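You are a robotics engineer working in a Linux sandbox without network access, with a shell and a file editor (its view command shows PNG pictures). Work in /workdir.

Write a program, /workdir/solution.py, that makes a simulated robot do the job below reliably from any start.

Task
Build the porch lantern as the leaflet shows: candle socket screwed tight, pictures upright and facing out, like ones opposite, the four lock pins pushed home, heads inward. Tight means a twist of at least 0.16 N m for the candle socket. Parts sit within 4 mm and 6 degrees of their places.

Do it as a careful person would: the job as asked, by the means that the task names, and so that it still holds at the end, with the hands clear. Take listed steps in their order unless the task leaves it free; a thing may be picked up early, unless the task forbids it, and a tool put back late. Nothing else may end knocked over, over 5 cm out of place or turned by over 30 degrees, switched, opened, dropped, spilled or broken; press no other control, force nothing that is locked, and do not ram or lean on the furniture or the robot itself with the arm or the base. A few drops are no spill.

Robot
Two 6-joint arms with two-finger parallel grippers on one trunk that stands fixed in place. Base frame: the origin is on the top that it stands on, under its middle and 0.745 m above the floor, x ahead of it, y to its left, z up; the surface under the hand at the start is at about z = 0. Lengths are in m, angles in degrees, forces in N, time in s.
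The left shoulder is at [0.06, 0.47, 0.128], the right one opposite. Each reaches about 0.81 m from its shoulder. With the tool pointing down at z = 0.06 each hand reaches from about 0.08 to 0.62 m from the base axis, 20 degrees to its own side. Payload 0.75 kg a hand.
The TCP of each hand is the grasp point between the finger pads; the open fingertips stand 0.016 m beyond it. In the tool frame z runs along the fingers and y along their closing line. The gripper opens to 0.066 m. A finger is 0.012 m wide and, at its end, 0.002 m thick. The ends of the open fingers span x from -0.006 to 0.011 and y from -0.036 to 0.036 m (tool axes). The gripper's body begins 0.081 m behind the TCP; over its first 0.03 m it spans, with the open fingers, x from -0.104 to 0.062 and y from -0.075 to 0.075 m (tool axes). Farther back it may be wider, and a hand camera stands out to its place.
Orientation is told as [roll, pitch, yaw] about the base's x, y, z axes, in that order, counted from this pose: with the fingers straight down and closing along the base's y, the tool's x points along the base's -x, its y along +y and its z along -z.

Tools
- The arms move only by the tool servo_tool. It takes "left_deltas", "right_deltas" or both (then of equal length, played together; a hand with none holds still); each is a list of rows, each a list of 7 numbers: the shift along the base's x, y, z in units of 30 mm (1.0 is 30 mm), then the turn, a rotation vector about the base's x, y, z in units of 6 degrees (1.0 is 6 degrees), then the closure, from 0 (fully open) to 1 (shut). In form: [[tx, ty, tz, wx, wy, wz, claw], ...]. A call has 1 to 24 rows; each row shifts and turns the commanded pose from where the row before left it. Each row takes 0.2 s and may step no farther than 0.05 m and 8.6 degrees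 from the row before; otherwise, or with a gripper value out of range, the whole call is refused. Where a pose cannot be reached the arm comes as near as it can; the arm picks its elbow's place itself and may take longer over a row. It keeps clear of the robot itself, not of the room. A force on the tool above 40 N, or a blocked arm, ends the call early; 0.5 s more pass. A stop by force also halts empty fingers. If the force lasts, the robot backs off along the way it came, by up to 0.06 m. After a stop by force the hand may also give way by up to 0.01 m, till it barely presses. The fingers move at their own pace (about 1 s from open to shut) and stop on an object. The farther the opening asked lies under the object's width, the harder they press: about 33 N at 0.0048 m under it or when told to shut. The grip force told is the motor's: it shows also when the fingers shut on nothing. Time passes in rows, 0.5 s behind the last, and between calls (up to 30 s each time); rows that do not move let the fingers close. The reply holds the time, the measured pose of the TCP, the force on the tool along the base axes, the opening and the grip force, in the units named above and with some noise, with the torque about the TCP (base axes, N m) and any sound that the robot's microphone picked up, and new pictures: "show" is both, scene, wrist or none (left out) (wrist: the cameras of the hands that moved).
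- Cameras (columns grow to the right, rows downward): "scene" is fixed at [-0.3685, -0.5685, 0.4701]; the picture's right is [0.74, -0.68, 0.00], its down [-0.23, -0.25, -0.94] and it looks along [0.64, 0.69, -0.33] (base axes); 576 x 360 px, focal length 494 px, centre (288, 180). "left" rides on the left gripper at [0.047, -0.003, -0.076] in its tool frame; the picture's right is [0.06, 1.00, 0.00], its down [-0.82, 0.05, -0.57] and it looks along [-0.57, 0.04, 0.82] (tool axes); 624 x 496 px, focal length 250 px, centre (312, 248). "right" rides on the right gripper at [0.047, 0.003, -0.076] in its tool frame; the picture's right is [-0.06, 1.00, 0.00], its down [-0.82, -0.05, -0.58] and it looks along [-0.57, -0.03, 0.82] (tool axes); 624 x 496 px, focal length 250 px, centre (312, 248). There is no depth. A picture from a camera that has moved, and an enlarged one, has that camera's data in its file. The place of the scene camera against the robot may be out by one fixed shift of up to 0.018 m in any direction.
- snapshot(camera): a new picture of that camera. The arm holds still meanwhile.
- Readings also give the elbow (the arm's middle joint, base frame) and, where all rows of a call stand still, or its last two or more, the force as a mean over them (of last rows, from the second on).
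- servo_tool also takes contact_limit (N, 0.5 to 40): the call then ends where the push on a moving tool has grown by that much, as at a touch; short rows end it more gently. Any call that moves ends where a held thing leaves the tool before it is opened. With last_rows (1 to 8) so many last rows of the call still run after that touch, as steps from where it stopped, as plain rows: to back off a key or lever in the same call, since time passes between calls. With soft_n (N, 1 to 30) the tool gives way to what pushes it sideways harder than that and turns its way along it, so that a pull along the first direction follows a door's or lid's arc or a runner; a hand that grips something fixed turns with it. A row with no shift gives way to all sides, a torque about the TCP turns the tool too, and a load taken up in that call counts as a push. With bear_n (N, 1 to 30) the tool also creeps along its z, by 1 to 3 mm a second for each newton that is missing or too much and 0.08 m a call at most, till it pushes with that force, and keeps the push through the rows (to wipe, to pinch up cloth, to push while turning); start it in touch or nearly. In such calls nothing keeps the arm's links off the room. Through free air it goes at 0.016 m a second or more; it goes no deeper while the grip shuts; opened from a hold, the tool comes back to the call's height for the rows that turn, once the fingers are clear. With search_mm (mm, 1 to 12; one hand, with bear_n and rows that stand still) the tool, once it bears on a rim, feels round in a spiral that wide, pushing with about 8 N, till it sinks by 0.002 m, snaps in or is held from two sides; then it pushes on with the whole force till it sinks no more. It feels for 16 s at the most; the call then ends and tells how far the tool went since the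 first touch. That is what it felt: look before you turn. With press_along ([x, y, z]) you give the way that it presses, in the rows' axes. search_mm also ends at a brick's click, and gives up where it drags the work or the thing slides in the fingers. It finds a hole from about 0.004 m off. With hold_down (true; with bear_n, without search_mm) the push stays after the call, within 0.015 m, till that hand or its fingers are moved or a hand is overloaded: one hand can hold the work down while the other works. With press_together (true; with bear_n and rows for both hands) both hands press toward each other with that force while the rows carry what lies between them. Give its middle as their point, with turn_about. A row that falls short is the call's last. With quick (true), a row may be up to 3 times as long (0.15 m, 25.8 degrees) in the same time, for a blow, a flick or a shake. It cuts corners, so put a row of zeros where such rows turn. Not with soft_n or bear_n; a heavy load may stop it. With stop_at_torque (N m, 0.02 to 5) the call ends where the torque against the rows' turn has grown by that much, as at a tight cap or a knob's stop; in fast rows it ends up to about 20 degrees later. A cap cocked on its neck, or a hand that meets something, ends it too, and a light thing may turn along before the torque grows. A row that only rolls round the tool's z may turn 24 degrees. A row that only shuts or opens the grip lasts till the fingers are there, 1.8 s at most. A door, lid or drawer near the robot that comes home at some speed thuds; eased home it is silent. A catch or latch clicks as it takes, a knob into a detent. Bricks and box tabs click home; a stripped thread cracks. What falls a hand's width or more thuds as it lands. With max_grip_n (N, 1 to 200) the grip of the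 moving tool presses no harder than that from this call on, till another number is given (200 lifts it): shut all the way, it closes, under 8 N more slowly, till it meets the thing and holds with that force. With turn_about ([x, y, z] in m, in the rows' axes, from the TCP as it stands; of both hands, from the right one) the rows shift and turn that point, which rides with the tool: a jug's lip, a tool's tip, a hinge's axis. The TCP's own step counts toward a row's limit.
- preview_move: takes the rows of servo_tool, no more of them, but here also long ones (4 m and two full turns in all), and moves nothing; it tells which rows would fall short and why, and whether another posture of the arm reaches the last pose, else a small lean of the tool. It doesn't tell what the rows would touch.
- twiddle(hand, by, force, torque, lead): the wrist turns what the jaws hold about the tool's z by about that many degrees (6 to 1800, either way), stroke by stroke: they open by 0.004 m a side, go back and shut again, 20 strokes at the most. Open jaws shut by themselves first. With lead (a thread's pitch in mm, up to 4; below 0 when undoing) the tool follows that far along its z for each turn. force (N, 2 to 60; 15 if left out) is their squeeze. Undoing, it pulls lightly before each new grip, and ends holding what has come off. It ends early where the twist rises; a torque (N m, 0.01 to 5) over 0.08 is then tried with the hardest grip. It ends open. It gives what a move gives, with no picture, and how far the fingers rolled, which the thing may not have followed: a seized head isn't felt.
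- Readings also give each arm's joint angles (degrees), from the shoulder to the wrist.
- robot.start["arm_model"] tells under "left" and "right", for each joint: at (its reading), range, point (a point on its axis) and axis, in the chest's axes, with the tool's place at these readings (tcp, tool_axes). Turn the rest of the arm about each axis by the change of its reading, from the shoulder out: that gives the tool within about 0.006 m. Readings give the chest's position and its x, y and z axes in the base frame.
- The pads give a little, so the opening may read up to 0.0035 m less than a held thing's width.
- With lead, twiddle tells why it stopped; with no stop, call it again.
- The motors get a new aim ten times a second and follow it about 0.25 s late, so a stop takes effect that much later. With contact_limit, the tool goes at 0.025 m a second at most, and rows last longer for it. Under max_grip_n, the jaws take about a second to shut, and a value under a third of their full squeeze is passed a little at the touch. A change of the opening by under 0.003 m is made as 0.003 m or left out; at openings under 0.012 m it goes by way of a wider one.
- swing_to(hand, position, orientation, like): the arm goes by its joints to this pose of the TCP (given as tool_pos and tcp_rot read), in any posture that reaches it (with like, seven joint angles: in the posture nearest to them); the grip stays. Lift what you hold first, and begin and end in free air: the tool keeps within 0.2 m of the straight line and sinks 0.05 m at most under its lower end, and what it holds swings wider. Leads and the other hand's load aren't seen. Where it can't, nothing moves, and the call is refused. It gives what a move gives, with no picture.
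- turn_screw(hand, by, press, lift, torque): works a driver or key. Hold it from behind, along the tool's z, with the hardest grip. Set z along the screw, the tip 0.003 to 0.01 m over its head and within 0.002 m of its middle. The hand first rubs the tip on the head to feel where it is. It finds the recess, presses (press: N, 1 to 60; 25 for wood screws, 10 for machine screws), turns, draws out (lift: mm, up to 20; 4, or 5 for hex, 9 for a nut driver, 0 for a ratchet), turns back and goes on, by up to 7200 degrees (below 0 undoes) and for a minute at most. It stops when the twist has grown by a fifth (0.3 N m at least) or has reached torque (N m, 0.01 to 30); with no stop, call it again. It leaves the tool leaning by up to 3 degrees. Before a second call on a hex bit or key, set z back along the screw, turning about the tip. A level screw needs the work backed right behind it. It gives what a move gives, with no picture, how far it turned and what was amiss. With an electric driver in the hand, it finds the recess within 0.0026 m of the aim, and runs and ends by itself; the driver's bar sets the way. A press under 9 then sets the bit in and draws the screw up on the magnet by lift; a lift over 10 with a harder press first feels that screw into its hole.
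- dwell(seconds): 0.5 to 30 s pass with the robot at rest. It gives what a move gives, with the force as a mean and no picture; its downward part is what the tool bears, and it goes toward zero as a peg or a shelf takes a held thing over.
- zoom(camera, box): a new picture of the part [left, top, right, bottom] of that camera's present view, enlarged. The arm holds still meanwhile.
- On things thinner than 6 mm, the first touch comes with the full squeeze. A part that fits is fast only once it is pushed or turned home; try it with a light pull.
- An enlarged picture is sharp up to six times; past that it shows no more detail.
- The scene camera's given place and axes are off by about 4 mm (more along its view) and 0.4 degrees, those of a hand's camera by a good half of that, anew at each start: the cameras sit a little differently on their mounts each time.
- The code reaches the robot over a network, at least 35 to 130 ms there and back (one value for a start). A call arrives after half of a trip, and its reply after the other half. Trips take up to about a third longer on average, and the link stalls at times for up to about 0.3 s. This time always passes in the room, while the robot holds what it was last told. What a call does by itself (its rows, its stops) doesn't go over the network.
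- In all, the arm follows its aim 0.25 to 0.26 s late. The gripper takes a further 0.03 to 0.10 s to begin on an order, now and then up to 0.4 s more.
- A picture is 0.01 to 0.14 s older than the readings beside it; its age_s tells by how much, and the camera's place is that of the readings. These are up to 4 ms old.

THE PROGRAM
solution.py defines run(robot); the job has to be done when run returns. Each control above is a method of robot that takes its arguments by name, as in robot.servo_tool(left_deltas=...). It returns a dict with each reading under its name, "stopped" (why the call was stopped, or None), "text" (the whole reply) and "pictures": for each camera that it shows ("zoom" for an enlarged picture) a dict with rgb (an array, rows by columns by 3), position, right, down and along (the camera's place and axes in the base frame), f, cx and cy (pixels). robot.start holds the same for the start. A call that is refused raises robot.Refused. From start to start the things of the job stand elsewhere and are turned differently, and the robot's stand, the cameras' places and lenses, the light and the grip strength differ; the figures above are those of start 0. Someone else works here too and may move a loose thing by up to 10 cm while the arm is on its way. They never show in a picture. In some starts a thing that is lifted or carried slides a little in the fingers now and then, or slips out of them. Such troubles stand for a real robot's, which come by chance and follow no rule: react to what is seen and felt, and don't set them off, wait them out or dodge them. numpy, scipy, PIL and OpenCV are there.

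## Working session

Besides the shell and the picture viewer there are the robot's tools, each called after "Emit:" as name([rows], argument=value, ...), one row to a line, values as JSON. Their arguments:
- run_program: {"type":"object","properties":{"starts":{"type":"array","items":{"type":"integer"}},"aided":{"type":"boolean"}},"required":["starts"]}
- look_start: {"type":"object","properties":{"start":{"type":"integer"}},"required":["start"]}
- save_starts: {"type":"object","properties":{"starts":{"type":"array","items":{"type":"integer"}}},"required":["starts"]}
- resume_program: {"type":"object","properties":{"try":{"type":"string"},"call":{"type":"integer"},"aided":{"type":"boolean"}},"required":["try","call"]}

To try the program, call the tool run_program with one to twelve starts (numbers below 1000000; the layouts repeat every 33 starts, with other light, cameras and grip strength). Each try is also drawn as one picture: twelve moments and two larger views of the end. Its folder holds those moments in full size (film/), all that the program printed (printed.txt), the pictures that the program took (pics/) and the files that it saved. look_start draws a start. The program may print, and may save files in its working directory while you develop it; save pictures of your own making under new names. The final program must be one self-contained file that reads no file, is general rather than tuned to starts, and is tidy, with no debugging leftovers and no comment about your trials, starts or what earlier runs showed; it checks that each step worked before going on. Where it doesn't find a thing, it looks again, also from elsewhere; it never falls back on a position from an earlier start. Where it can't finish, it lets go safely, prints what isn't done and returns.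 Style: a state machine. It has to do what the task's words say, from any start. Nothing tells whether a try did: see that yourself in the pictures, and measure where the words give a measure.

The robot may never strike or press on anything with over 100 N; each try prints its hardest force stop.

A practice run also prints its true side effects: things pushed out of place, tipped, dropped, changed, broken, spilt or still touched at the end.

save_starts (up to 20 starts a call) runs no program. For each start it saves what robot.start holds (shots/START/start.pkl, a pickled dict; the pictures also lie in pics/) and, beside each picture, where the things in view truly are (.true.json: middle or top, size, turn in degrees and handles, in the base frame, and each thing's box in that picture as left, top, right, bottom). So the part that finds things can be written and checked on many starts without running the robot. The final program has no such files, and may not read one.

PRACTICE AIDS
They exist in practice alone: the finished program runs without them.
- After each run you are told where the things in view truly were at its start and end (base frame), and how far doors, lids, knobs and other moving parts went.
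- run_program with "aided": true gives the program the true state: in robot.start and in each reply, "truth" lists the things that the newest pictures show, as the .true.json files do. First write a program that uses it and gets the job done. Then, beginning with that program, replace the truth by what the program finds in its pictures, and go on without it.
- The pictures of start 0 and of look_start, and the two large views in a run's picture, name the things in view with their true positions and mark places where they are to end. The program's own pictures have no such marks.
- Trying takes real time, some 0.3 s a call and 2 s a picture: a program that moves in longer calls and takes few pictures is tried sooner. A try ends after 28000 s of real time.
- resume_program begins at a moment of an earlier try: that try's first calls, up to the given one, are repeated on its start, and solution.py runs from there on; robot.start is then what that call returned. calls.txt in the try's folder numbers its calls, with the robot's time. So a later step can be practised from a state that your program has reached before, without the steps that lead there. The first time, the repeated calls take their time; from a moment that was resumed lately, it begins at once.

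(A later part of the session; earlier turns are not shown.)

```bash
cd /workdir && ls && ls src dev runs | head -120 && wc -l src/*.py
```

```text
dev
pics
runs
shots
solution.py
src
start0
dev:
a.png
b.png
b1.py
build.sh
c1.py
cal0.pkl
col.pkl
col.py
d_base.png
d_candle.png
d_frame.png
d_panel.png
d_pin.png
d_post.png
d_socket.png
dbg.py
dims.py
e1.py
e2.py
e3.py
e4.py
e5.py
e6.py
ex2.py
exlib.py
extra.py
extra_dims.py
fake.py
fit0.py
fr.py
geo.py
kin.py
l1.png
l14.png
l23.png
lag.py
lay0.png
lay1.png
layouts.py
load.py
m1.png
m2.png
mont.py
o1.txt
o2.txt
plan.py
reach.py
rect.py
t.py
truth.py
vis0.py

runs:
002_start1
004_start0
005_start0
006_start0
007_start0
008_start0
009_start0
010_start0
011_start0
012_start0
013_start0
014_start0
015_start0
016_start0
017_start0
018_start0
018_start1
018_start2
018_start3
019_start0
020_start0
021_start3
022_start3
023_start3
024_start3
025_start3
026_start3
027_start3
028_start3
029_start3

src:
a_base.py
b_shapes.py
c_vision.py
d_world.py
e_arm.py
f_find.py
g_plan.py
h_eyes.py
i_grips.py
z_job.py
   162 src/a_base.py
   214 src/b_shapes.py
   191 src/c_vision.py
   191 src/d_world.py
   219 src/e_arm.py
   151 src/f_find.py
   139 src/g_plan.py
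   212 src/h_eyes.py
   311 src/i_grips.py
   334 src/z_job.py
  2124 total
```

```bash
cd /workdir && cat src/a_base.py src/b_shapes.py
```

```text
"""Builds the porch lantern with two arms.

The program keeps one estimate of both arms' calibration and of the pose of every part, and
improves it by fitting edge models of the parts to each picture. A state machine works through
the leaflet; every state checks its result by sight and touch before the next one begins.
"""
import itertools

import cv2
import numpy as np
from scipy.sparse.csgraph import dijkstra
from scipy.spatial import ConvexHull
from scipy.spatial.transform import Rotation

MM = 0.001
DEG = np.pi / 180
UP = np.array([0.0, 0.0, 1.0])
TOOL_DOWN = np.diag([-1.0, 1.0, -1.0])
RANDOM = np.random.default_rng(0)
norm = np.linalg.norm


class StepFailed(Exception):
    """A step did not give the result that it was meant to give."""


# ---------------------------------------------------------------- poses

def rot_x(angle):
    c, s = np.cos(angle), np.sin(angle)
    return np.array([[1, 0, 0], [0, c, -s], [0, s, c]])


def rot_y(angle):
    c, s = np.cos(angle), np.sin(angle)
    return np.array([[c, 0, s], [0, 1, 0], [-s, 0, c]])


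def rot_z(angle):
    c, s = np.cos(angle), np.sin(angle)
    return np.array([[c, -s, 0], [s, c, 0], [0, 0, 1]])


def turn(vector):
    """Rotation matrix of a rotation vector."""
    return cv2.Rodrigues(np.array(vector, float))[0]


def turn_vector(matrix):
    """Rotation vector of a rotation or a pose."""
    return Rotation.from_matrix(matrix[:3, :3]).as_rotvec()


def pose(position=(0, 0, 0), rotation=None):
    result = np.eye(4)
    result[:3, 3] = position
    if rotation is not None:
        result[:3, :3] = rotation
    return result


def inverse(frame):
    return pose(-frame[:3, :3].T @ frame[:3, 3], frame[:3, :3].T)


def apply(frame, points):
    return np.asarray(points) @ frame[:3, :3].T + frame[:3, 3]


def raised(frame, height):
    return pose(UP * height) @ frame


def small_pose(step):
    """Pose of a six-vector: a shift and a rotation vector."""
    return pose(step[:3], turn(step[3:]))


def difference(start, end):
    """Six-vector that leads from one pose to another, in the axes of the first."""
    between = inverse(start) @ end
    return np.r_[between[:3, 3], turn_vector(between)]


def blend(start, end, share):
    return start @ small_pose(difference(start, end) * share)


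def adjoint(frame):
    """Takes a small motion in a frame's own axes to the axes of its parent."""
    (x, y, z), rotation = frame[:3, 3], frame[:3, :3]
    result = np.zeros((6, 6))
    result[:3, :3] = result[3:, 3:] = rotation
    result[:3, 3:] = np.array([[0, -z, y], [z, 0, -x], [-y, x, 0]]) @ rotation
    return result


def spread(shift, angle):
    """Covariance of a pose from its standard deviations in mm and degrees."""
    return np.diag(np.r_[np.ones(3) * shift * MM, np.ones(3) * angle * DEG] ** 2)


def yaw_of(frame):
    return np.arctan2(frame[1, 0], frame[0, 0])


def tilt_of(frame):
    return np.arccos(np.clip(frame[2, 2], -1, 1))


def tool_rotation(heading, lean, spin=0.0):
    """Tool that points down, leaned towards a heading and spun about its own axis."""
    return rot_z(heading) @ rot_y(-lean) @ TOOL_DOWN @ rot_z(spin)


# ---------------------------------------------------------------- arm kinematics

UPPER_ARM = np.array([0.06, 0.0, 0.3])
FOREARM = 0.3
HAND = 0.1997
JOINT_LOW = np.array([-150, -100, 14, -170, 9, -170]) * DEG
JOINT_HIGH = np.array([150, 69, 152, 170, 125.5, 170]) * DEG


def links(joints):
    """Poses of the upper arm, the forearm and the tool, seen from the shoulder."""
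    upper = rot_z(joints[0]) @ rot_y(joints[1])
    fore = upper @ rot_y(joints[2])
    hand = fore @ rot_z(joints[3]) @ rot_y(joints[4]) @ rot_z(joints[5])
    elbow = upper @ UPPER_ARM
    tool = elbow + fore[:, 2] * FOREARM + hand[:, 2] * HAND
    return pose(rotation=upper), pose(elbow, fore), pose(tool, hand)


def forward(joints):
    return links(joints)[2]


def joint_twists(joints):
    """The tool's motion about the shoulder for a unit turn of each joint."""
    upper, fore, tool = links(joints)
    wrist = tool[:3, 3] - HAND * tool[:3, 2]
    points = np.array([upper[:3, 3], upper[:3, 3], fore[:3, 3], wrist, wrist, wrist])
    axes = np.array([UP, upper[:3, 1], upper[:3, 1], fore[:3, 2],
                     fore[:3, :3] @ rot_z(joints[3])[:, 1], tool[:3, 2]])
    return np.vstack([np.cross(points, axes).T, axes.T])


def solve_joints(tool):
    """Joint angles for a tool pose seen from the shoulder; beyond reach the arm is stretched."""
    wrist = tool[:3, 3] - HAND * tool[:3, 2]
    upper, crank = norm(UPPER_ARM), np.arctan2(UPPER_ARM[0], UPPER_ARM[2])
    cosine = (wrist @ wrist - upper ** 2 - FOREARM ** 2) / (2 * upper * FOREARM)
    bend = np.arccos(min(max(cosine, -1), 1))
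    slope = np.arctan2(np.hypot(wrist[0], wrist[1]), wrist[2])
    slope -= np.arctan2(FOREARM * np.sin(bend), upper + FOREARM * np.cos(bend))
    waist = np.arctan2(wrist[1], wrist[0])
    rest = (rot_z(waist) @ rot_y(slope + bend)).T @ tool[:3, :3]
    return np.array([waist, slope - crank, bend + crank, np.arctan2(rest[1, 2], rest[0, 2]),
                     np.arccos(min(max(rest[2, 2], -1), 1)), np.arctan2(rest[2, 1], -rest[2, 0])])


# ---------------------------------------------------------------- shapes (lengths in mm)

def rectangle(half_x, half_y, z, x=0.0, y=0.0):
    return np.array([(x + a * half_x, y + b * half_y, z)
                     for a, b in ((-1, -1), (1, -1), (1, 1), (-1, 1))], float)


def circle(radius, z, corners=32):
    angles = np.arange(corners) * 2 * np.pi / corners
    return np.c_[radius * np.cos(angles), radius * np.sin(angles), np.full(corners, z)]


def box(half_x, half_y, low, high, x=0.0, y=0.0):
    return np.r_[rectangle(half_x, half_y, low, x, y), rectangle(half_x, half_y, high, x, y)]


def drum(radius, low, high):
    return np.r_[circle(radius, low, 12), circle(radius, high, 12)]


def outline(corners):
    return list(zip(corners, np.roll(corners, -1, axis=0)))


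def uprights(corners):
    return list(zip(*np.split(corners, 2)))


def wires(corners):
    low, high = np.split(corners, 2)
    return outline(low) + outline(high) + uprights(corners)


def along(edges, spacing):
    """Points spread over line segments, with the index of the segment of each."""
    counts = np.maximum(np.round(spacing), 1).astype(int)
    index = np.repeat(np.arange(len(edges)), counts)
    share = (np.arange(len(index)) - (np.cumsum(counts) - counts)[index] + 0.5) / counts[index]
    return edges[index, 0] + (edges[index, 1] - edges[index, 0]) * share[:, None], index


class Shape:
    """Convex solids for collisions and sight lines, and the edges that show in a picture.

    A solid is given by its corners, a tube by its radius and the heights of its ends.
    """

    def __init__(self, solids, edges=(), tubes=(), symmetry=1, grain=6):
        self.symmetry = symmetry
        self.edges = np.array(edges, float).reshape(-1, 2, 3) * MM
        self.tubes = np.array(tubes, float).reshape(-1, 3) * MM
        self.corners = np.vstack(solids) * MM
        self.centre = (self.corners.min(0) + self.corners.max(0)) / 2
        self.half = self.corners.max(0) - self.centre
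        self.radius = norm(self.corners - self.centre, axis=1).max()
        hulls = [ConvexHull(np.array(solid) * MM) for solid in solids]
        planes = [np.unique(hull.equations.round(7), axis=0) for hull in hulls]
        most = max(len(faces) for faces in planes)
        self.planes = np.array([np.resize(faces, (most, 4)) for faces in planes])
        sides = np.vstack([hull.points[hull.simplices[:, pair]]
                           for hull in hulls for pair in ([0, 1], [1, 2], [0, 2])])
        points, _ = along(sides, norm(sides[:, 1] - sides[:, 0], axis=1) / (grain * MM / 2))
        faces = [np.array([(a, b, 1 - a - b) for a in shares for b in shares if a + b < 1]) @ triangle
                 for hull in hulls for triangle in hull.points[hull.simplices]
                 for shares in [np.arange(0.1, 1, min(0.02 / np.ptp(triangle, axis=0).max(), 1))]]
        points = np.vstack([self.corners, points, *faces])
        _, first = np.unique(np.round(points / (grain * MM)), axis=0, return_index=True)
        self.skin = points[np.union1d(first, np.arange(len(self.corners)))]

    def distance(self, points):
        """Lower bound of each point's distance from the shape; negative inside."""
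        return (self.planes[..., :3] @ points.T + self.planes[..., 3:]).max(1).min(0)

    def blocks(self, points, eye, margin):
        """Which of the points the shape, grown by a margin, hides from an eye."""
        start = self.planes[..., :3] @ points.T + self.planes[..., 3:] - margin
        slope = self.planes[..., :3] @ (eye - points).T
        crossing = -start / np.where(np.abs(slope) < 1e-12, 1e-12, slope)
        enter = np.where(slope < 0, crossing, 0).max(1).clip(0)
        leave = np.where(slope >= 0, crossing, 1).min(1).clip(None, 1)
        return (leave > enter).any(0)

    def contours(self, eye):
        """The edges, with the outlines of the tubes as an eye sees them."""
        lines = [self.edges]
        for radius, low, high in self.tubes:
            half = np.arccos(min(radius / max(np.hypot(eye[0], eye[1]), 1e-6), 1))
            for angle in np.arctan2(eye[1], eye[0]) + np.array([-half, half]):
                x, y = radius * np.cos(angle), radius * np.sin(angle)
                lines.append([[(x, y, low), (x, y, high)]])
        return np.concatenate(lines)


PITCH = 60
BASE_TOP = 34
STUD_TOP = 42
POST_FOOT = 22
POST_BODY = 140
POST_TOP = 171
FRAME_THICKNESS = 12
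PANEL_HALF_WIDTH = 53
PANEL_HEIGHT = 139
SOCKET_HEIGHT = 30
SOCKET_FLOOR = 15
CORNERS = ((-PITCH, -PITCH), (PITCH, -PITCH), (PITCH, PITCH), (-PITCH, PITCH))


def base_shape(half=80, low=10.5, mortise=6.9, stud=4):
    plate = box(half, half, low, BASE_TOP)
    edges = wires(plate) + outline(circle(stud - 1, STUD_TOP, 12))
    for x, y in CORNERS:
        edges += outline(rectangle(mortise, mortise, BASE_TOP, x, y))
    return Shape([plate, box(half - 6, half - 6, 0, low), drum(stud, BASE_TOP, STUD_TOP)], edges,
                 [(stud, BASE_TOP, STUD_TOP - 1)], 4)


def post_shape(half=10.85, body=POST_BODY, top=POST_TOP, foot=POST_FOOT, tenon=6, groove=3.3,
               bevel=1.5, hole=3, hole_low=12, hole_high=19):
    """Origin at the lower shoulder; grooves on the +x and +y faces, pin hole along x."""
    shaft = box(half, half, 0, body)
    head, heel = box(tenon, tenon, body, top - 2), box(tenon, tenon, 2 - foot, 0)
    edges = wires(shaft) + uprights(head) + uprights(heel)
    edges += outline(rectangle(tenon - bevel, tenon - bevel, top))
    edges += outline(rectangle(tenon - bevel, tenon - bevel, -foot))
    for side in (-1, 1):
        edges += [((half, side * groove, 0), (half, side * groove, body)),
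                  ((side * groove, half, 0), (side * groove, half, body))]
        window = rectangle((hole_high - hole_low) / 2, hole, side * tenon,
                           body + (hole_low + hole_high) / 2)
        edges += outline(window[:, ::-1])
    tips = [np.r_[block, rectangle(tenon - bevel, tenon - bevel, z)]
            for block, z in ((head, top), (heel, -foot))]
    return Shape([shaft] + tips, edges, grain=5)


def panel_shape(half=PANEL_HALF_WIDTH, thick=2.5, height=PANEL_HEIGHT, stile=8.9, rail=9.7):
    """Origin in the middle of the lower edge; the picture faces -y."""
    slab = box(half, thick, 0, height)
    window = rectangle(half - stile, height / 2 - rail, -thick, y=height / 2)
    return Shape([slab], wires(slab) + outline(window[:, [0, 2, 1]]))


def frame_shape(half=76, thick=FRAME_THICKNESS, hole=6.6, window=46, bar=12, bow=22, top=44):
    """Origin in the middle of the underside; the handle runs along x."""
    edges = wires(box(half, half, 0, thick))
    for x, y in CORNERS:
        edges += outline(rectangle(hole, hole, thick, x, y))
    for side in (-1, 1):
        edges += outline(rectangle(window, (window - bar) / 2, thick, y=side * (window + bar) / 2))
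    handle = [box(bow + 3, 3, top - 6, top)] + [box(3, 3, thick, top, x) for x in (-bow, bow)]
    rim, middle = (half - window) / 2, (half + window) / 2
    bars = [box(half, bar, 0, thick)] + [box(half, rim, 0, thick, y=y) for y in (-middle, middle)]
    bars += [box(rim, half, 0, thick, x) for x in (-middle, middle)]
    return Shape(bars + handle, edges, symmetry=2)


def socket_shape(radius=21, lip=19, bore=17.75, sunk=28.8, neck=12.2, low=13):
    edges = outline(circle(radius, SOCKET_HEIGHT)) + outline(circle(lip, SOCKET_HEIGHT))
    edges += outline(circle(bore, sunk)) + outline(circle(radius, low)) + outline(circle(neck, 0, 24))
    return Shape([drum(radius, low, sunk), drum(neck, 0, low)], edges,
                 [(radius, low, SOCKET_HEIGHT), (neck, 0, low)], 0)


def candle_shape(radius=17, low=1.5, high=51.5, rim=15.9, top=53):
    edges = outline(circle(radius, low)) + outline(circle(rim, top))
    body = np.r_[drum(radius, low, high), circle(rim, top, 12), circle(rim, 0, 12)]
    return Shape([body, drum(3.5, top, 73)], edges, [(radius, low, high)], 0)


def pin_shape(back=13.8, half=5.9, height=15.9, shank=2.7, high=6, taper=22, tip=1.6, tip_low=1,
              tip_high=4.2):
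    """Origin on the ground under the front of the head; the tip points along +x."""
    head = box(back / 2, half, 0, height, -back / 2)
    stem = box(taper / 2, shank, 0, high, taper / 2)
    point = np.array([(26, -tip, tip_low), (26, tip, tip_low), (26, -tip, tip_high), (26, tip, tip_high)])
    edges = wires(head) + [stem[pair] for pair in ([0, 1], [3, 2], [4, 5], [7, 6])]
    edges += list(zip(stem[[1, 2, 5, 6]], point)) + outline(point[[0, 1, 3, 2]])
    return Shape([head, np.r_[stem, point]], edges, grain=4)


def block_shape(half_x, half_y, height, symmetry):
    block = box(half_x, half_y, 0, height)
    return Shape([block], wires(block), symmetry=symmetry, grain=8)


def on_leaflet(across, up):
    """Points of the leaflet, which leans back from the middle of its lower edge."""
    return np.array([(v * np.sin(30.5 * DEG), u, v * np.cos(30.5 * DEG)) for v in up for u in across])


def leaflet_shape(half=212, height=306):
    sheet = on_leaflet((-half, half), (0, height))
    return Shape([np.r_[sheet, sheet + (4, 0, 0)]], outline(sheet[[0, 1, 3, 2]]), grain=20)


BASE, POST, PANEL, FRAME = base_shape(), post_shape(), panel_shape(), frame_shape()
SOCKET, CANDLE, PIN, LEAFLET = socket_shape(), candle_shape(), pin_shape(), leaflet_shape()
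POST_HOLDER, PANEL_HOLDER = block_shape(56, 56, 31, 4), block_shape(62, 82, 26, 2)

FINGER = Shape([np.r_[rectangle(6, 1, 16, 2.5, 1), rectangle(29, 12, -45, 2.5, 15),
                      rectangle(29, 12.5, -58, 2.5, 16), rectangle(22, 12, -78, 2.5, 16)]], grain=5)
PALM = Shape([box(30, 76, -108, -77), box(30, 24, -140, -84, -87), box(22, 14, -96, -70, 44),
              box(50, 30, -135, -85, -15), drum(55, -178, -130), drum(42, -235, -178)], grain=12)
FOREARM_LINK = Shape([box(28, 32, -30, 300)], grain=20)
UPPER_LINK = Shape([np.r_[box(30, 40, -30, 300), box(30, 40, 270, 330, 60)]], grain=25)
PEDESTAL = Shape([drum(75, -128, -45), drum(55, -45, 30)], grain=15)
TRUNK = Shape([drum(50, 0, 40), drum(30, 0, 700)], grain=20)


def finger_poses(opening):
    """The two fingers in the tool's frame; one is the mirror image of the other."""
    return [pose((0, side * opening / 2, 0), np.diag([1.0, side, 1.0])) for side in (1, -1)]
```

```bash
cd /workdir && cat src/c_vision.py src/d_world.py
```

```text
# ---------------------------------------------------------------- pictures

BINS = 8
OPPONENT = np.array([[1 / 3, 1 / 3, 1 / 3], [1.2, -1.2, 0], [0.5, 0.5, -1]], np.float32)


class Lens:
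    """The pinhole model of a picture."""

    def __init__(self, data):
        self.focal = data['f']
        self.centre = np.array([data['cx'], data['cy']]) - 0.5
        self.size = np.array(np.shape(data['rgb'])[1::-1])

    def project(self, points):
        """Pixels of points in the camera's frame; points behind it land far outside."""
        depth = points[..., 2:]
        pixels = points[..., :2] / np.maximum(depth, 0.005) * self.focal + self.centre
        return np.where(depth > 0.005, pixels, -1e4)

    def contains(self, pixels, border=3):
        return ((pixels > border) & (pixels < self.size - 1 - border)).all(-1)


class Picture(Lens):
    """One camera picture with the edge measurements that are made in it."""

    def __init__(self, data, camera=None):
        super().__init__(data)
        self.camera, self.rgb, self.maps = camera, np.asarray(data['rgb'])[..., :3], {}
        self.channels = cv2.GaussianBlur(self.rgb.astype(np.float32), (0, 0), 0.7) @ OPPONENT.T

    def edge_map(self, level):
        """Edge strength by direction, pooled over blocks of `level` pixels."""
        if 0 not in self.maps:
            dx, dy = (cv2.Sobel(self.channels, -1, *order) / 4 for order in ((1, 0), (0, 1)))
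            xx, yy, xy = (dx * dx).sum(2), (dy * dy).sum(2), (dx * dy).sum(2)
            light = cv2.blur(self.channels[..., 0], (5, 5)) + 25
            strength = np.clip((np.sqrt(xx + yy) / light - 0.03) / 0.15, 0, 1)
            angle = np.arctan2(2 * xy, xx - yy) / 2
            self.maps[0] = [strength * np.cos(angle - np.float32(k * np.pi / BINS)) ** 12
                            for k in range(BINS)]
        if level not in self.maps:
            layers = []
            for layer in self.maps[0]:
                layer = cv2.dilate(layer, np.ones((level | 1, level | 1)))
                layer = cv2.resize(layer, None, fx=1 / level, fy=1 / level,
                                   interpolation=cv2.INTER_AREA)
                layer = cv2.GaussianBlur(layer, (0, 0), 1.2) - 0.7 * cv2.blur(layer, (11, 11))
                layers.append(np.pad(layer, 1))
            self.maps[level] = np.array(layers)
        return self.maps[level]

    def edge_score(self, pixels, normals, level):
        """How well an edge of the given direction shows at each pixel."""
        layers = self.edge_map(level)
        bins = np.round(np.arctan2(normals[..., 1], normals[..., 0]) / np.pi * BINS).astype(int)
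        cells = np.clip((pixels + 0.5) / level + 1, 0, np.array(layers.shape[:0:-1]) - 1).astype(int)
        return layers[bins % BINS, cells[..., 1], cells[..., 0]]

    def edges_near(self, pixels, normals, reach):
        """Offsets and strengths of the edges met along each normal."""
        steps = np.arange(-np.ceil(reach) - 2, np.ceil(reach) + 2.1, 0.5)
        tangents = normals[:, ::-1] * [1, -1]
        rows = []
        for side in (-2, -1, 0, 1, 2):
            grid = (pixels + side * tangents)[:, None] + normals[:, None] * steps[:, None]
            rows.append(cv2.remap(self.channels, grid.astype(np.float32), None, cv2.INTER_CUBIC,
                                  borderMode=cv2.BORDER_REPLICATE))
        profile = np.mean(rows, 0)
        slope = norm(profile[:, 4:] - profile[:, :-4], axis=2)
        slant = norm((rows[3] + rows[4] - rows[0] - rows[1])[:, 3:-3] / 3, axis=2)
        light = (profile[:, 5:-1, 0] + profile[:, 1:-5, 0]) / 2 + 25
        before, middle, after = slope[:, :-2], slope[:, 1:-1], slope[:, 2:]
        peak = (middle > before) & (middle >= after)
        offsets = steps[3:-3] + 0.25 * (before - after) / np.minimum(before - 2 * middle + after, -1e-6)
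        strength = np.clip(((middle - slant) / light - 0.02) / 0.06, 0, 1)
        return np.where(peak, offsets, 0), strength * peak


class EdgeSamples:
    """Points on the visible edges of a shape, and how they move in the picture with its pose."""

    def __init__(self, picture, shape, relative, hidden):
        eye = inverse(relative)[:3, 3]
        lines = shape.contours(eye)
        length = norm(lines[:, 1] - lines[:, 0], axis=1)
        depth = np.maximum(apply(relative, lines)[..., 2].mean(1), 0.04)
        ends = picture.project(apply(relative, lines))
        span = np.minimum(norm(ends[:, 1] - ends[:, 0], axis=1), length / depth * picture.focal)
        points, index = along(lines, span / 6)
        keep = picture.contains(picture.project(apply(relative, points)))
        keep[keep] = ~(shape.blocks(points[keep], eye, -0.2 * MM) | hidden(points[keep]))
        self.points, index = points[keep], index[keep]
        self.spacing = (length / np.maximum(np.round(span / 6), 1))[index]
        seen = apply(relative, self.points)
        self.pixels = picture.project(seen)
        self.scale = picture.focal / seen[:, 2]
        rays = np.zeros((len(seen), 2, 3))
        rays[:, 0, 0] = rays[:, 1, 1] = 1
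        rays[:, :, 2] = -seen[:, :2] / seen[:, 2:]
        shifts = rays @ relative[:3, :3] * self.scale[:, None, None]
        self.motion = np.concatenate([shifts, np.cross(self.points[:, None], shifts)], axis=2)
        tangents = (shifts @ (lines[index, 1] - lines[index, 0])[..., None])[..., 0]
        self.normals = tangents[:, ::-1] * [1, -1] / (norm(tangents, axis=1, keepdims=True) + 1e-12)
        self.across = (self.normals[:, None] @ self.motion)[:, 0]

    def __len__(self):
        return len(self.points)

    def doubt(self, covariance):
        """Typical standard deviation of the edges' places, in pixels."""
        return np.sqrt(np.percentile(((self.across @ covariance) * self.across).sum(1), 80))


class Fit:
    """A shape's pose in a camera's frame, found from the edges near a first guess."""

    def __init__(self, picture, shape, expected, covariance, hidden, guess):
        self.relative, self.support, self.count, self.merit = guess, 0.0, 0, -np.inf
        stiffness = np.linalg.inv(covariance + spread(0.05, 0.02))
        for widths in ((3, 2.2, 1.6, 1.2, 1), (1.4, 1, 1)):
            samples = EdgeSamples(picture, shape, self.relative, lambda p: hidden(p, self.relative))
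            if len(samples) < 10:
                return
            tolerance = np.hypot(0.6, 0.2 * MM * samples.scale)
            variance = 0.4 ** 2 + (0.2 * MM * samples.scale) ** 2 * np.maximum(1, 10 * MM / samples.spacing)
            offsets, strength = picture.edges_near(samples.pixels, samples.normals,
                                                   min(2.5 * widths[0] * tolerance.max(), 14))
            pull, step = stiffness @ difference(self.relative, expected), np.zeros(6)
            for width in widths:
                miss = (offsets - (samples.across @ step)[:, None]) / (width * tolerance[:, None])
                match = strength * np.exp(-miss ** 2 / 2)
                total = match.sum(1) + 1e-9
                weighted = samples.across.T * (total / (total + 0.3) / variance)
                self.information = weighted @ samples.across
                self.gradient = weighted @ ((match * offsets).sum(1) / total)
                step = np.linalg.solve(self.information + stiffness, self.gradient + pull)
            self.gradient = self.gradient - self.information @ step
            self.relative = self.relative @ small_pose(step)
        self.samples, self.matches = samples, match.max(1)
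        self.support, self.count = self.matches.mean(), len(samples)
        offset = difference(expected, self.relative)
        self.surprise = np.sqrt(offset @ stiffness @ offset)
        self.merit = self.support - 0.008 * self.surprise ** 2
        self.good = self.support > 0.45 + 2 / self.count and self.surprise < 6


def first_guesses(picture, samples, covariance, count=3):
    """Pose offsets within a covariance at which the edges match best, coarse to fine."""
    doubt = samples.doubt(covariance)
    if doubt < 1.5:
        return []
    some = np.linspace(0, len(samples) - 1, min(len(samples), 140)).astype(int)
    pixels, normals = samples.pixels[some], samples.normals[some]
    motion, across = samples.motion[some], samples.across[some]
    root = np.linalg.cholesky(covariance + spread(0.01, 0.01))
    gains, axes = np.linalg.eigh((across @ root).T @ (across @ root) / len(some))
    draws = RANDOM.normal(size=(2500, 6)) * 1.3
    levels = [level for level in (8, 4, 2) if doubt > 2.5 * level or level == 2] + [2, 1]
    for level in levels:
        moved = pixels + (motion @ (root @ draws.T)).transpose(2, 0, 1)
        score = picture.edge_score(moved, normals, level).mean(1) - 0.002 * (draws ** 2).sum(1)
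        order = np.argsort(-score)[:400]
        places, leaders = draws[order] @ (across @ root).T, []
        free = np.ones(len(order), bool)
        while free.any() and len(leaders) < 12:
            first = free.argmax()
            leaders.append(draws[order[first]])
            free &= np.sqrt(((places - places[first]) ** 2).mean(1)) > 1.5 * level
        jitter = np.minimum(0.6, 0.8 * level / np.sqrt(np.maximum(gains, 1e-9)))
        draws = np.repeat(leaders, 100, axis=0)
        draws += RANDOM.normal(size=draws.shape) * jitter @ axes.T * RANDOM.random((len(draws), 1))
    return [root @ leader for leader in leaders[:count]]


def fit_shape(picture, shape, expected, covariance, hidden, pinned=None):
    """The best fit of a shape near its expected pose, or None where too little of it shows."""
    samples = EdgeSamples(picture, shape, expected, lambda points: hidden(points, expected))
    if len(samples) < 10:
        return None
    if pinned:
        hold = samples.across.T @ samples.across / len(samples) * 4 / pinned ** 2
        covariance = np.linalg.inv(np.linalg.inv(covariance + spread(0.05, 0.02)) + hold)
    guesses = [np.zeros(6)] + first_guesses(picture, samples, covariance)
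    fits = [Fit(picture, shape, expected, covariance, hidden, expected @ small_pose(guess))
            for guess in guesses]
    best = max(fits, key=lambda fit: fit.merit)
    return best if best.count else None


# ---------------------------------------------------------------- the estimate of the world

WORK_AREA = np.array([[-0.06, -0.42], [0.68, 0.74]])


class Node:
    """A frame whose pose on its parent is part of the estimate."""

    def __init__(self, world, parent, local, covariance):
        self.world, self.parent, self.local = world, parent, local
        self.block = world.enrol(self)
        self.forget(covariance)

    def pose(self):
        return self.local if self.parent is None else self.parent.pose() @ self.local

    def own_motion(self):
        return adjoint(self.pose())

    def jacobian(self):
        """The frame's motion in the base frame for a change of each estimated number."""
        result = np.zeros((6, len(self.world.covariance))) if self.parent is None \
            else self.parent.jacobian()
        result[:, self.block] += self.own_motion()
        return result

    def correct(self, step):
        self.local = self.local @ small_pose(step)

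    def forget(self, covariance):
        """Drops what is known about the pose and starts anew from a covariance."""
        self.world.covariance[self.block] = self.world.covariance[:, self.block] = 0
        self.loosen(covariance)

    def loosen(self, covariance):
        self.world.covariance[self.block, self.block] += covariance

    def fade(self, keep, covariance):
        """Lets a passing error decay towards zero and a new one take its place."""
        self.local = blend(np.eye(4), self.local, keep)
        self.world.covariance[self.block] *= keep
        self.world.covariance[:, self.block] *= keep
        self.loosen((1 - keep ** 2) * covariance)


class Linkage(Node):
    """An arm's joints; the estimated numbers are the offsets of their readings."""

    def __init__(self, world, shoulder, covariance):
        super().__init__(world, shoulder, None, covariance)
        self.readings, self.offsets = np.zeros(6), np.zeros(6)

    def pose(self):
        return self.parent.pose() @ forward(self.readings + self.offsets)

    def own_motion(self):
        return adjoint(self.parent.pose()) @ joint_twists(self.readings + self.offsets)

    def correct(self, step):
        self.offsets = self.offsets + step


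class Camera(Node):
    """A camera on a hand or in the room."""

    def __init__(self, world, name, parent, local, covariance, data):
        super().__init__(world, parent, local, covariance)
        self.name, self.lens, self.table_colours = name, Lens(data), []


class Body(Node):
    """A thing on the table, in a holder, in a hand or in the lantern."""

    def __init__(self, world, name, shape):
        super().__init__(world, None, np.eye(4), np.zeros((6, 6)))
        self.name, self.shape = name, shape
        self.known, self.seat, self.sunk = False, None, 0.0
        self.kind, self.votes = None, np.zeros(4)

    def put(self, parent, where, covariance):
        """Sets the body at a pose in the base frame, from now on riding on a parent."""
        self.parent, self.known = parent, True
        self.local = where if parent is None else inverse(parent.pose()) @ where
        self.forget(covariance)

    def middle(self):
        return apply(self.pose(), self.shape.centre)

    def corners(self):
        return apply(self.pose(), self.shape.corners)


class World:
    """Kalman filter over the calibration of arms and cameras and the poses of all bodies."""

    def __init__(self):
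        self.nodes, self.bodies, self.arms = [], [], []
        self.covariance = np.zeros((0, 0))
        self.floor, self.area = 0.0, WORK_AREA.copy()

    def enrol(self, node):
        self.nodes.append(node)
        self.covariance = np.pad(self.covariance, (0, 6))
        return slice(len(self.covariance) - 6, len(self.covariance))

    def add(self, name, shape):
        self.bodies.append(Body(self, name, shape))
        return self.bodies[-1]

    def sensitivity(self, observer, body):
        """How a body moves against another frame, in its own axes, with each estimated number."""
        return adjoint(inverse(body.pose())) @ (body.jacobian() - observer.jacobian())

    def doubt(self, observer, body):
        rows = self.sensitivity(observer, body)
        return rows @ self.covariance @ rows.T

    def solids(self, skip=()):
        """Pose, shape and owner of everything that takes up room."""
        found = [(body.pose(), body.shape, body) for body in self.bodies if body.known]
        found += [(where, shape, arm) for arm in self.arms for where, shape in arm.solids()]
        found.append((np.eye(4), TRUNK, None))
        return [solid for solid in found if solid[2] not in skip]

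    def screen(self, camera, where, skip=()):
        """A test of which points, given in a camera's frame, are hidden from it at a pose."""
        own = [arm for arm in self.arms if arm.camera is camera]
        view = inverse(where)
        solids = [(view @ frame, shape, 0.5 * MM if isinstance(owner, Body) else 3 * MM)
                  for frame, shape, owner in self.solids([*skip, *own])]
        solids += [(inverse(camera.local) @ frame, FINGER, 2.5 * MM)
                   for arm in own for frame in finger_poses(arm.opening)]
        centres = np.array([apply(frame, shape.centre) for frame, shape, _ in solids])
        radii = np.array([shape.radius + margin for _, shape, margin in solids])

        def hidden(points):
            result = np.zeros(len(points), bool)
            share = np.clip(centres @ points.T / (points ** 2).sum(1), 0, 1)
            near = norm(centres[:, None] - share[..., None] * points, axis=2) < radii[:, None]
            for index in np.flatnonzero(near.any(1)):
                frame, shape, margin = solids[index]
                back, some = inverse(frame), near[index] & ~result
                result[some] = shape.blocks(apply(back, points[some]), back[:3, 3], margin)
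            return result
        return hidden

    def fit(self, picture, body, pinned=None, slack=0):
        """Fits a body near its expected place; `pinned` says to how many pixels that is right."""
        camera = picture.camera.pose()
        screen = self.screen(picture.camera, camera, [body])
        expected, covariance = inverse(camera) @ body.pose(), self.doubt(picture.camera, body)
        return fit_shape(picture, body.shape, expected, covariance + slack,
                         lambda points, relative: screen(apply(relative, points)), pinned)

    def absorb(self, camera, body, fit):
        """Corrects the whole estimate with one fit."""
        damping = np.linalg.inv(np.eye(6) + fit.information @ spread(0.12, 0.08))
        information, gradient = damping @ fit.information, damping @ fit.gradient
        total = np.zeros(len(self.covariance))
        for _ in range(4):
            rows = self.sensitivity(camera, body)
            miss = difference(inverse(camera.pose()) @ body.pose(), fit.relative)
            shared = self.covariance @ rows.T
            gain = shared @ np.linalg.inv(np.eye(6) + information @ rows @ shared)
            step = gain @ (information @ (miss + rows @ total) + gradient) - total
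            total += step
            for node in self.nodes:
                node.correct(step[node.block])
            if np.abs(step).max() < 2e-3:
                break
        self.covariance -= gain @ information @ shared.T
        self.covariance = (self.covariance + self.covariance.T) / 2

    def measure(self, picture, bodies, slacks):
        """Fits bodies in a picture, one after another; gives the fit of each that shows.

        A body with a slack may have shifted by so much unnoticed.
        """
        fits = {}
        for body in bodies:
            fit = self.fit(picture, body) if body.known else None
            if fit and body in slacks and (fit.support < 0.75 or fit.surprise > 4):
                wide = self.fit(picture, body, slack=slacks[body])
                if wide and wide.good and wide.count > 25 and wide.merit > max(fit.merit + 0.1, 0.5):
                    body.loosen(slacks[body])
                    fit = wide
            if fit:
                fits[body] = fit
                if fit.good:
                    self.absorb(picture.camera, body, fit)
        return fits
```

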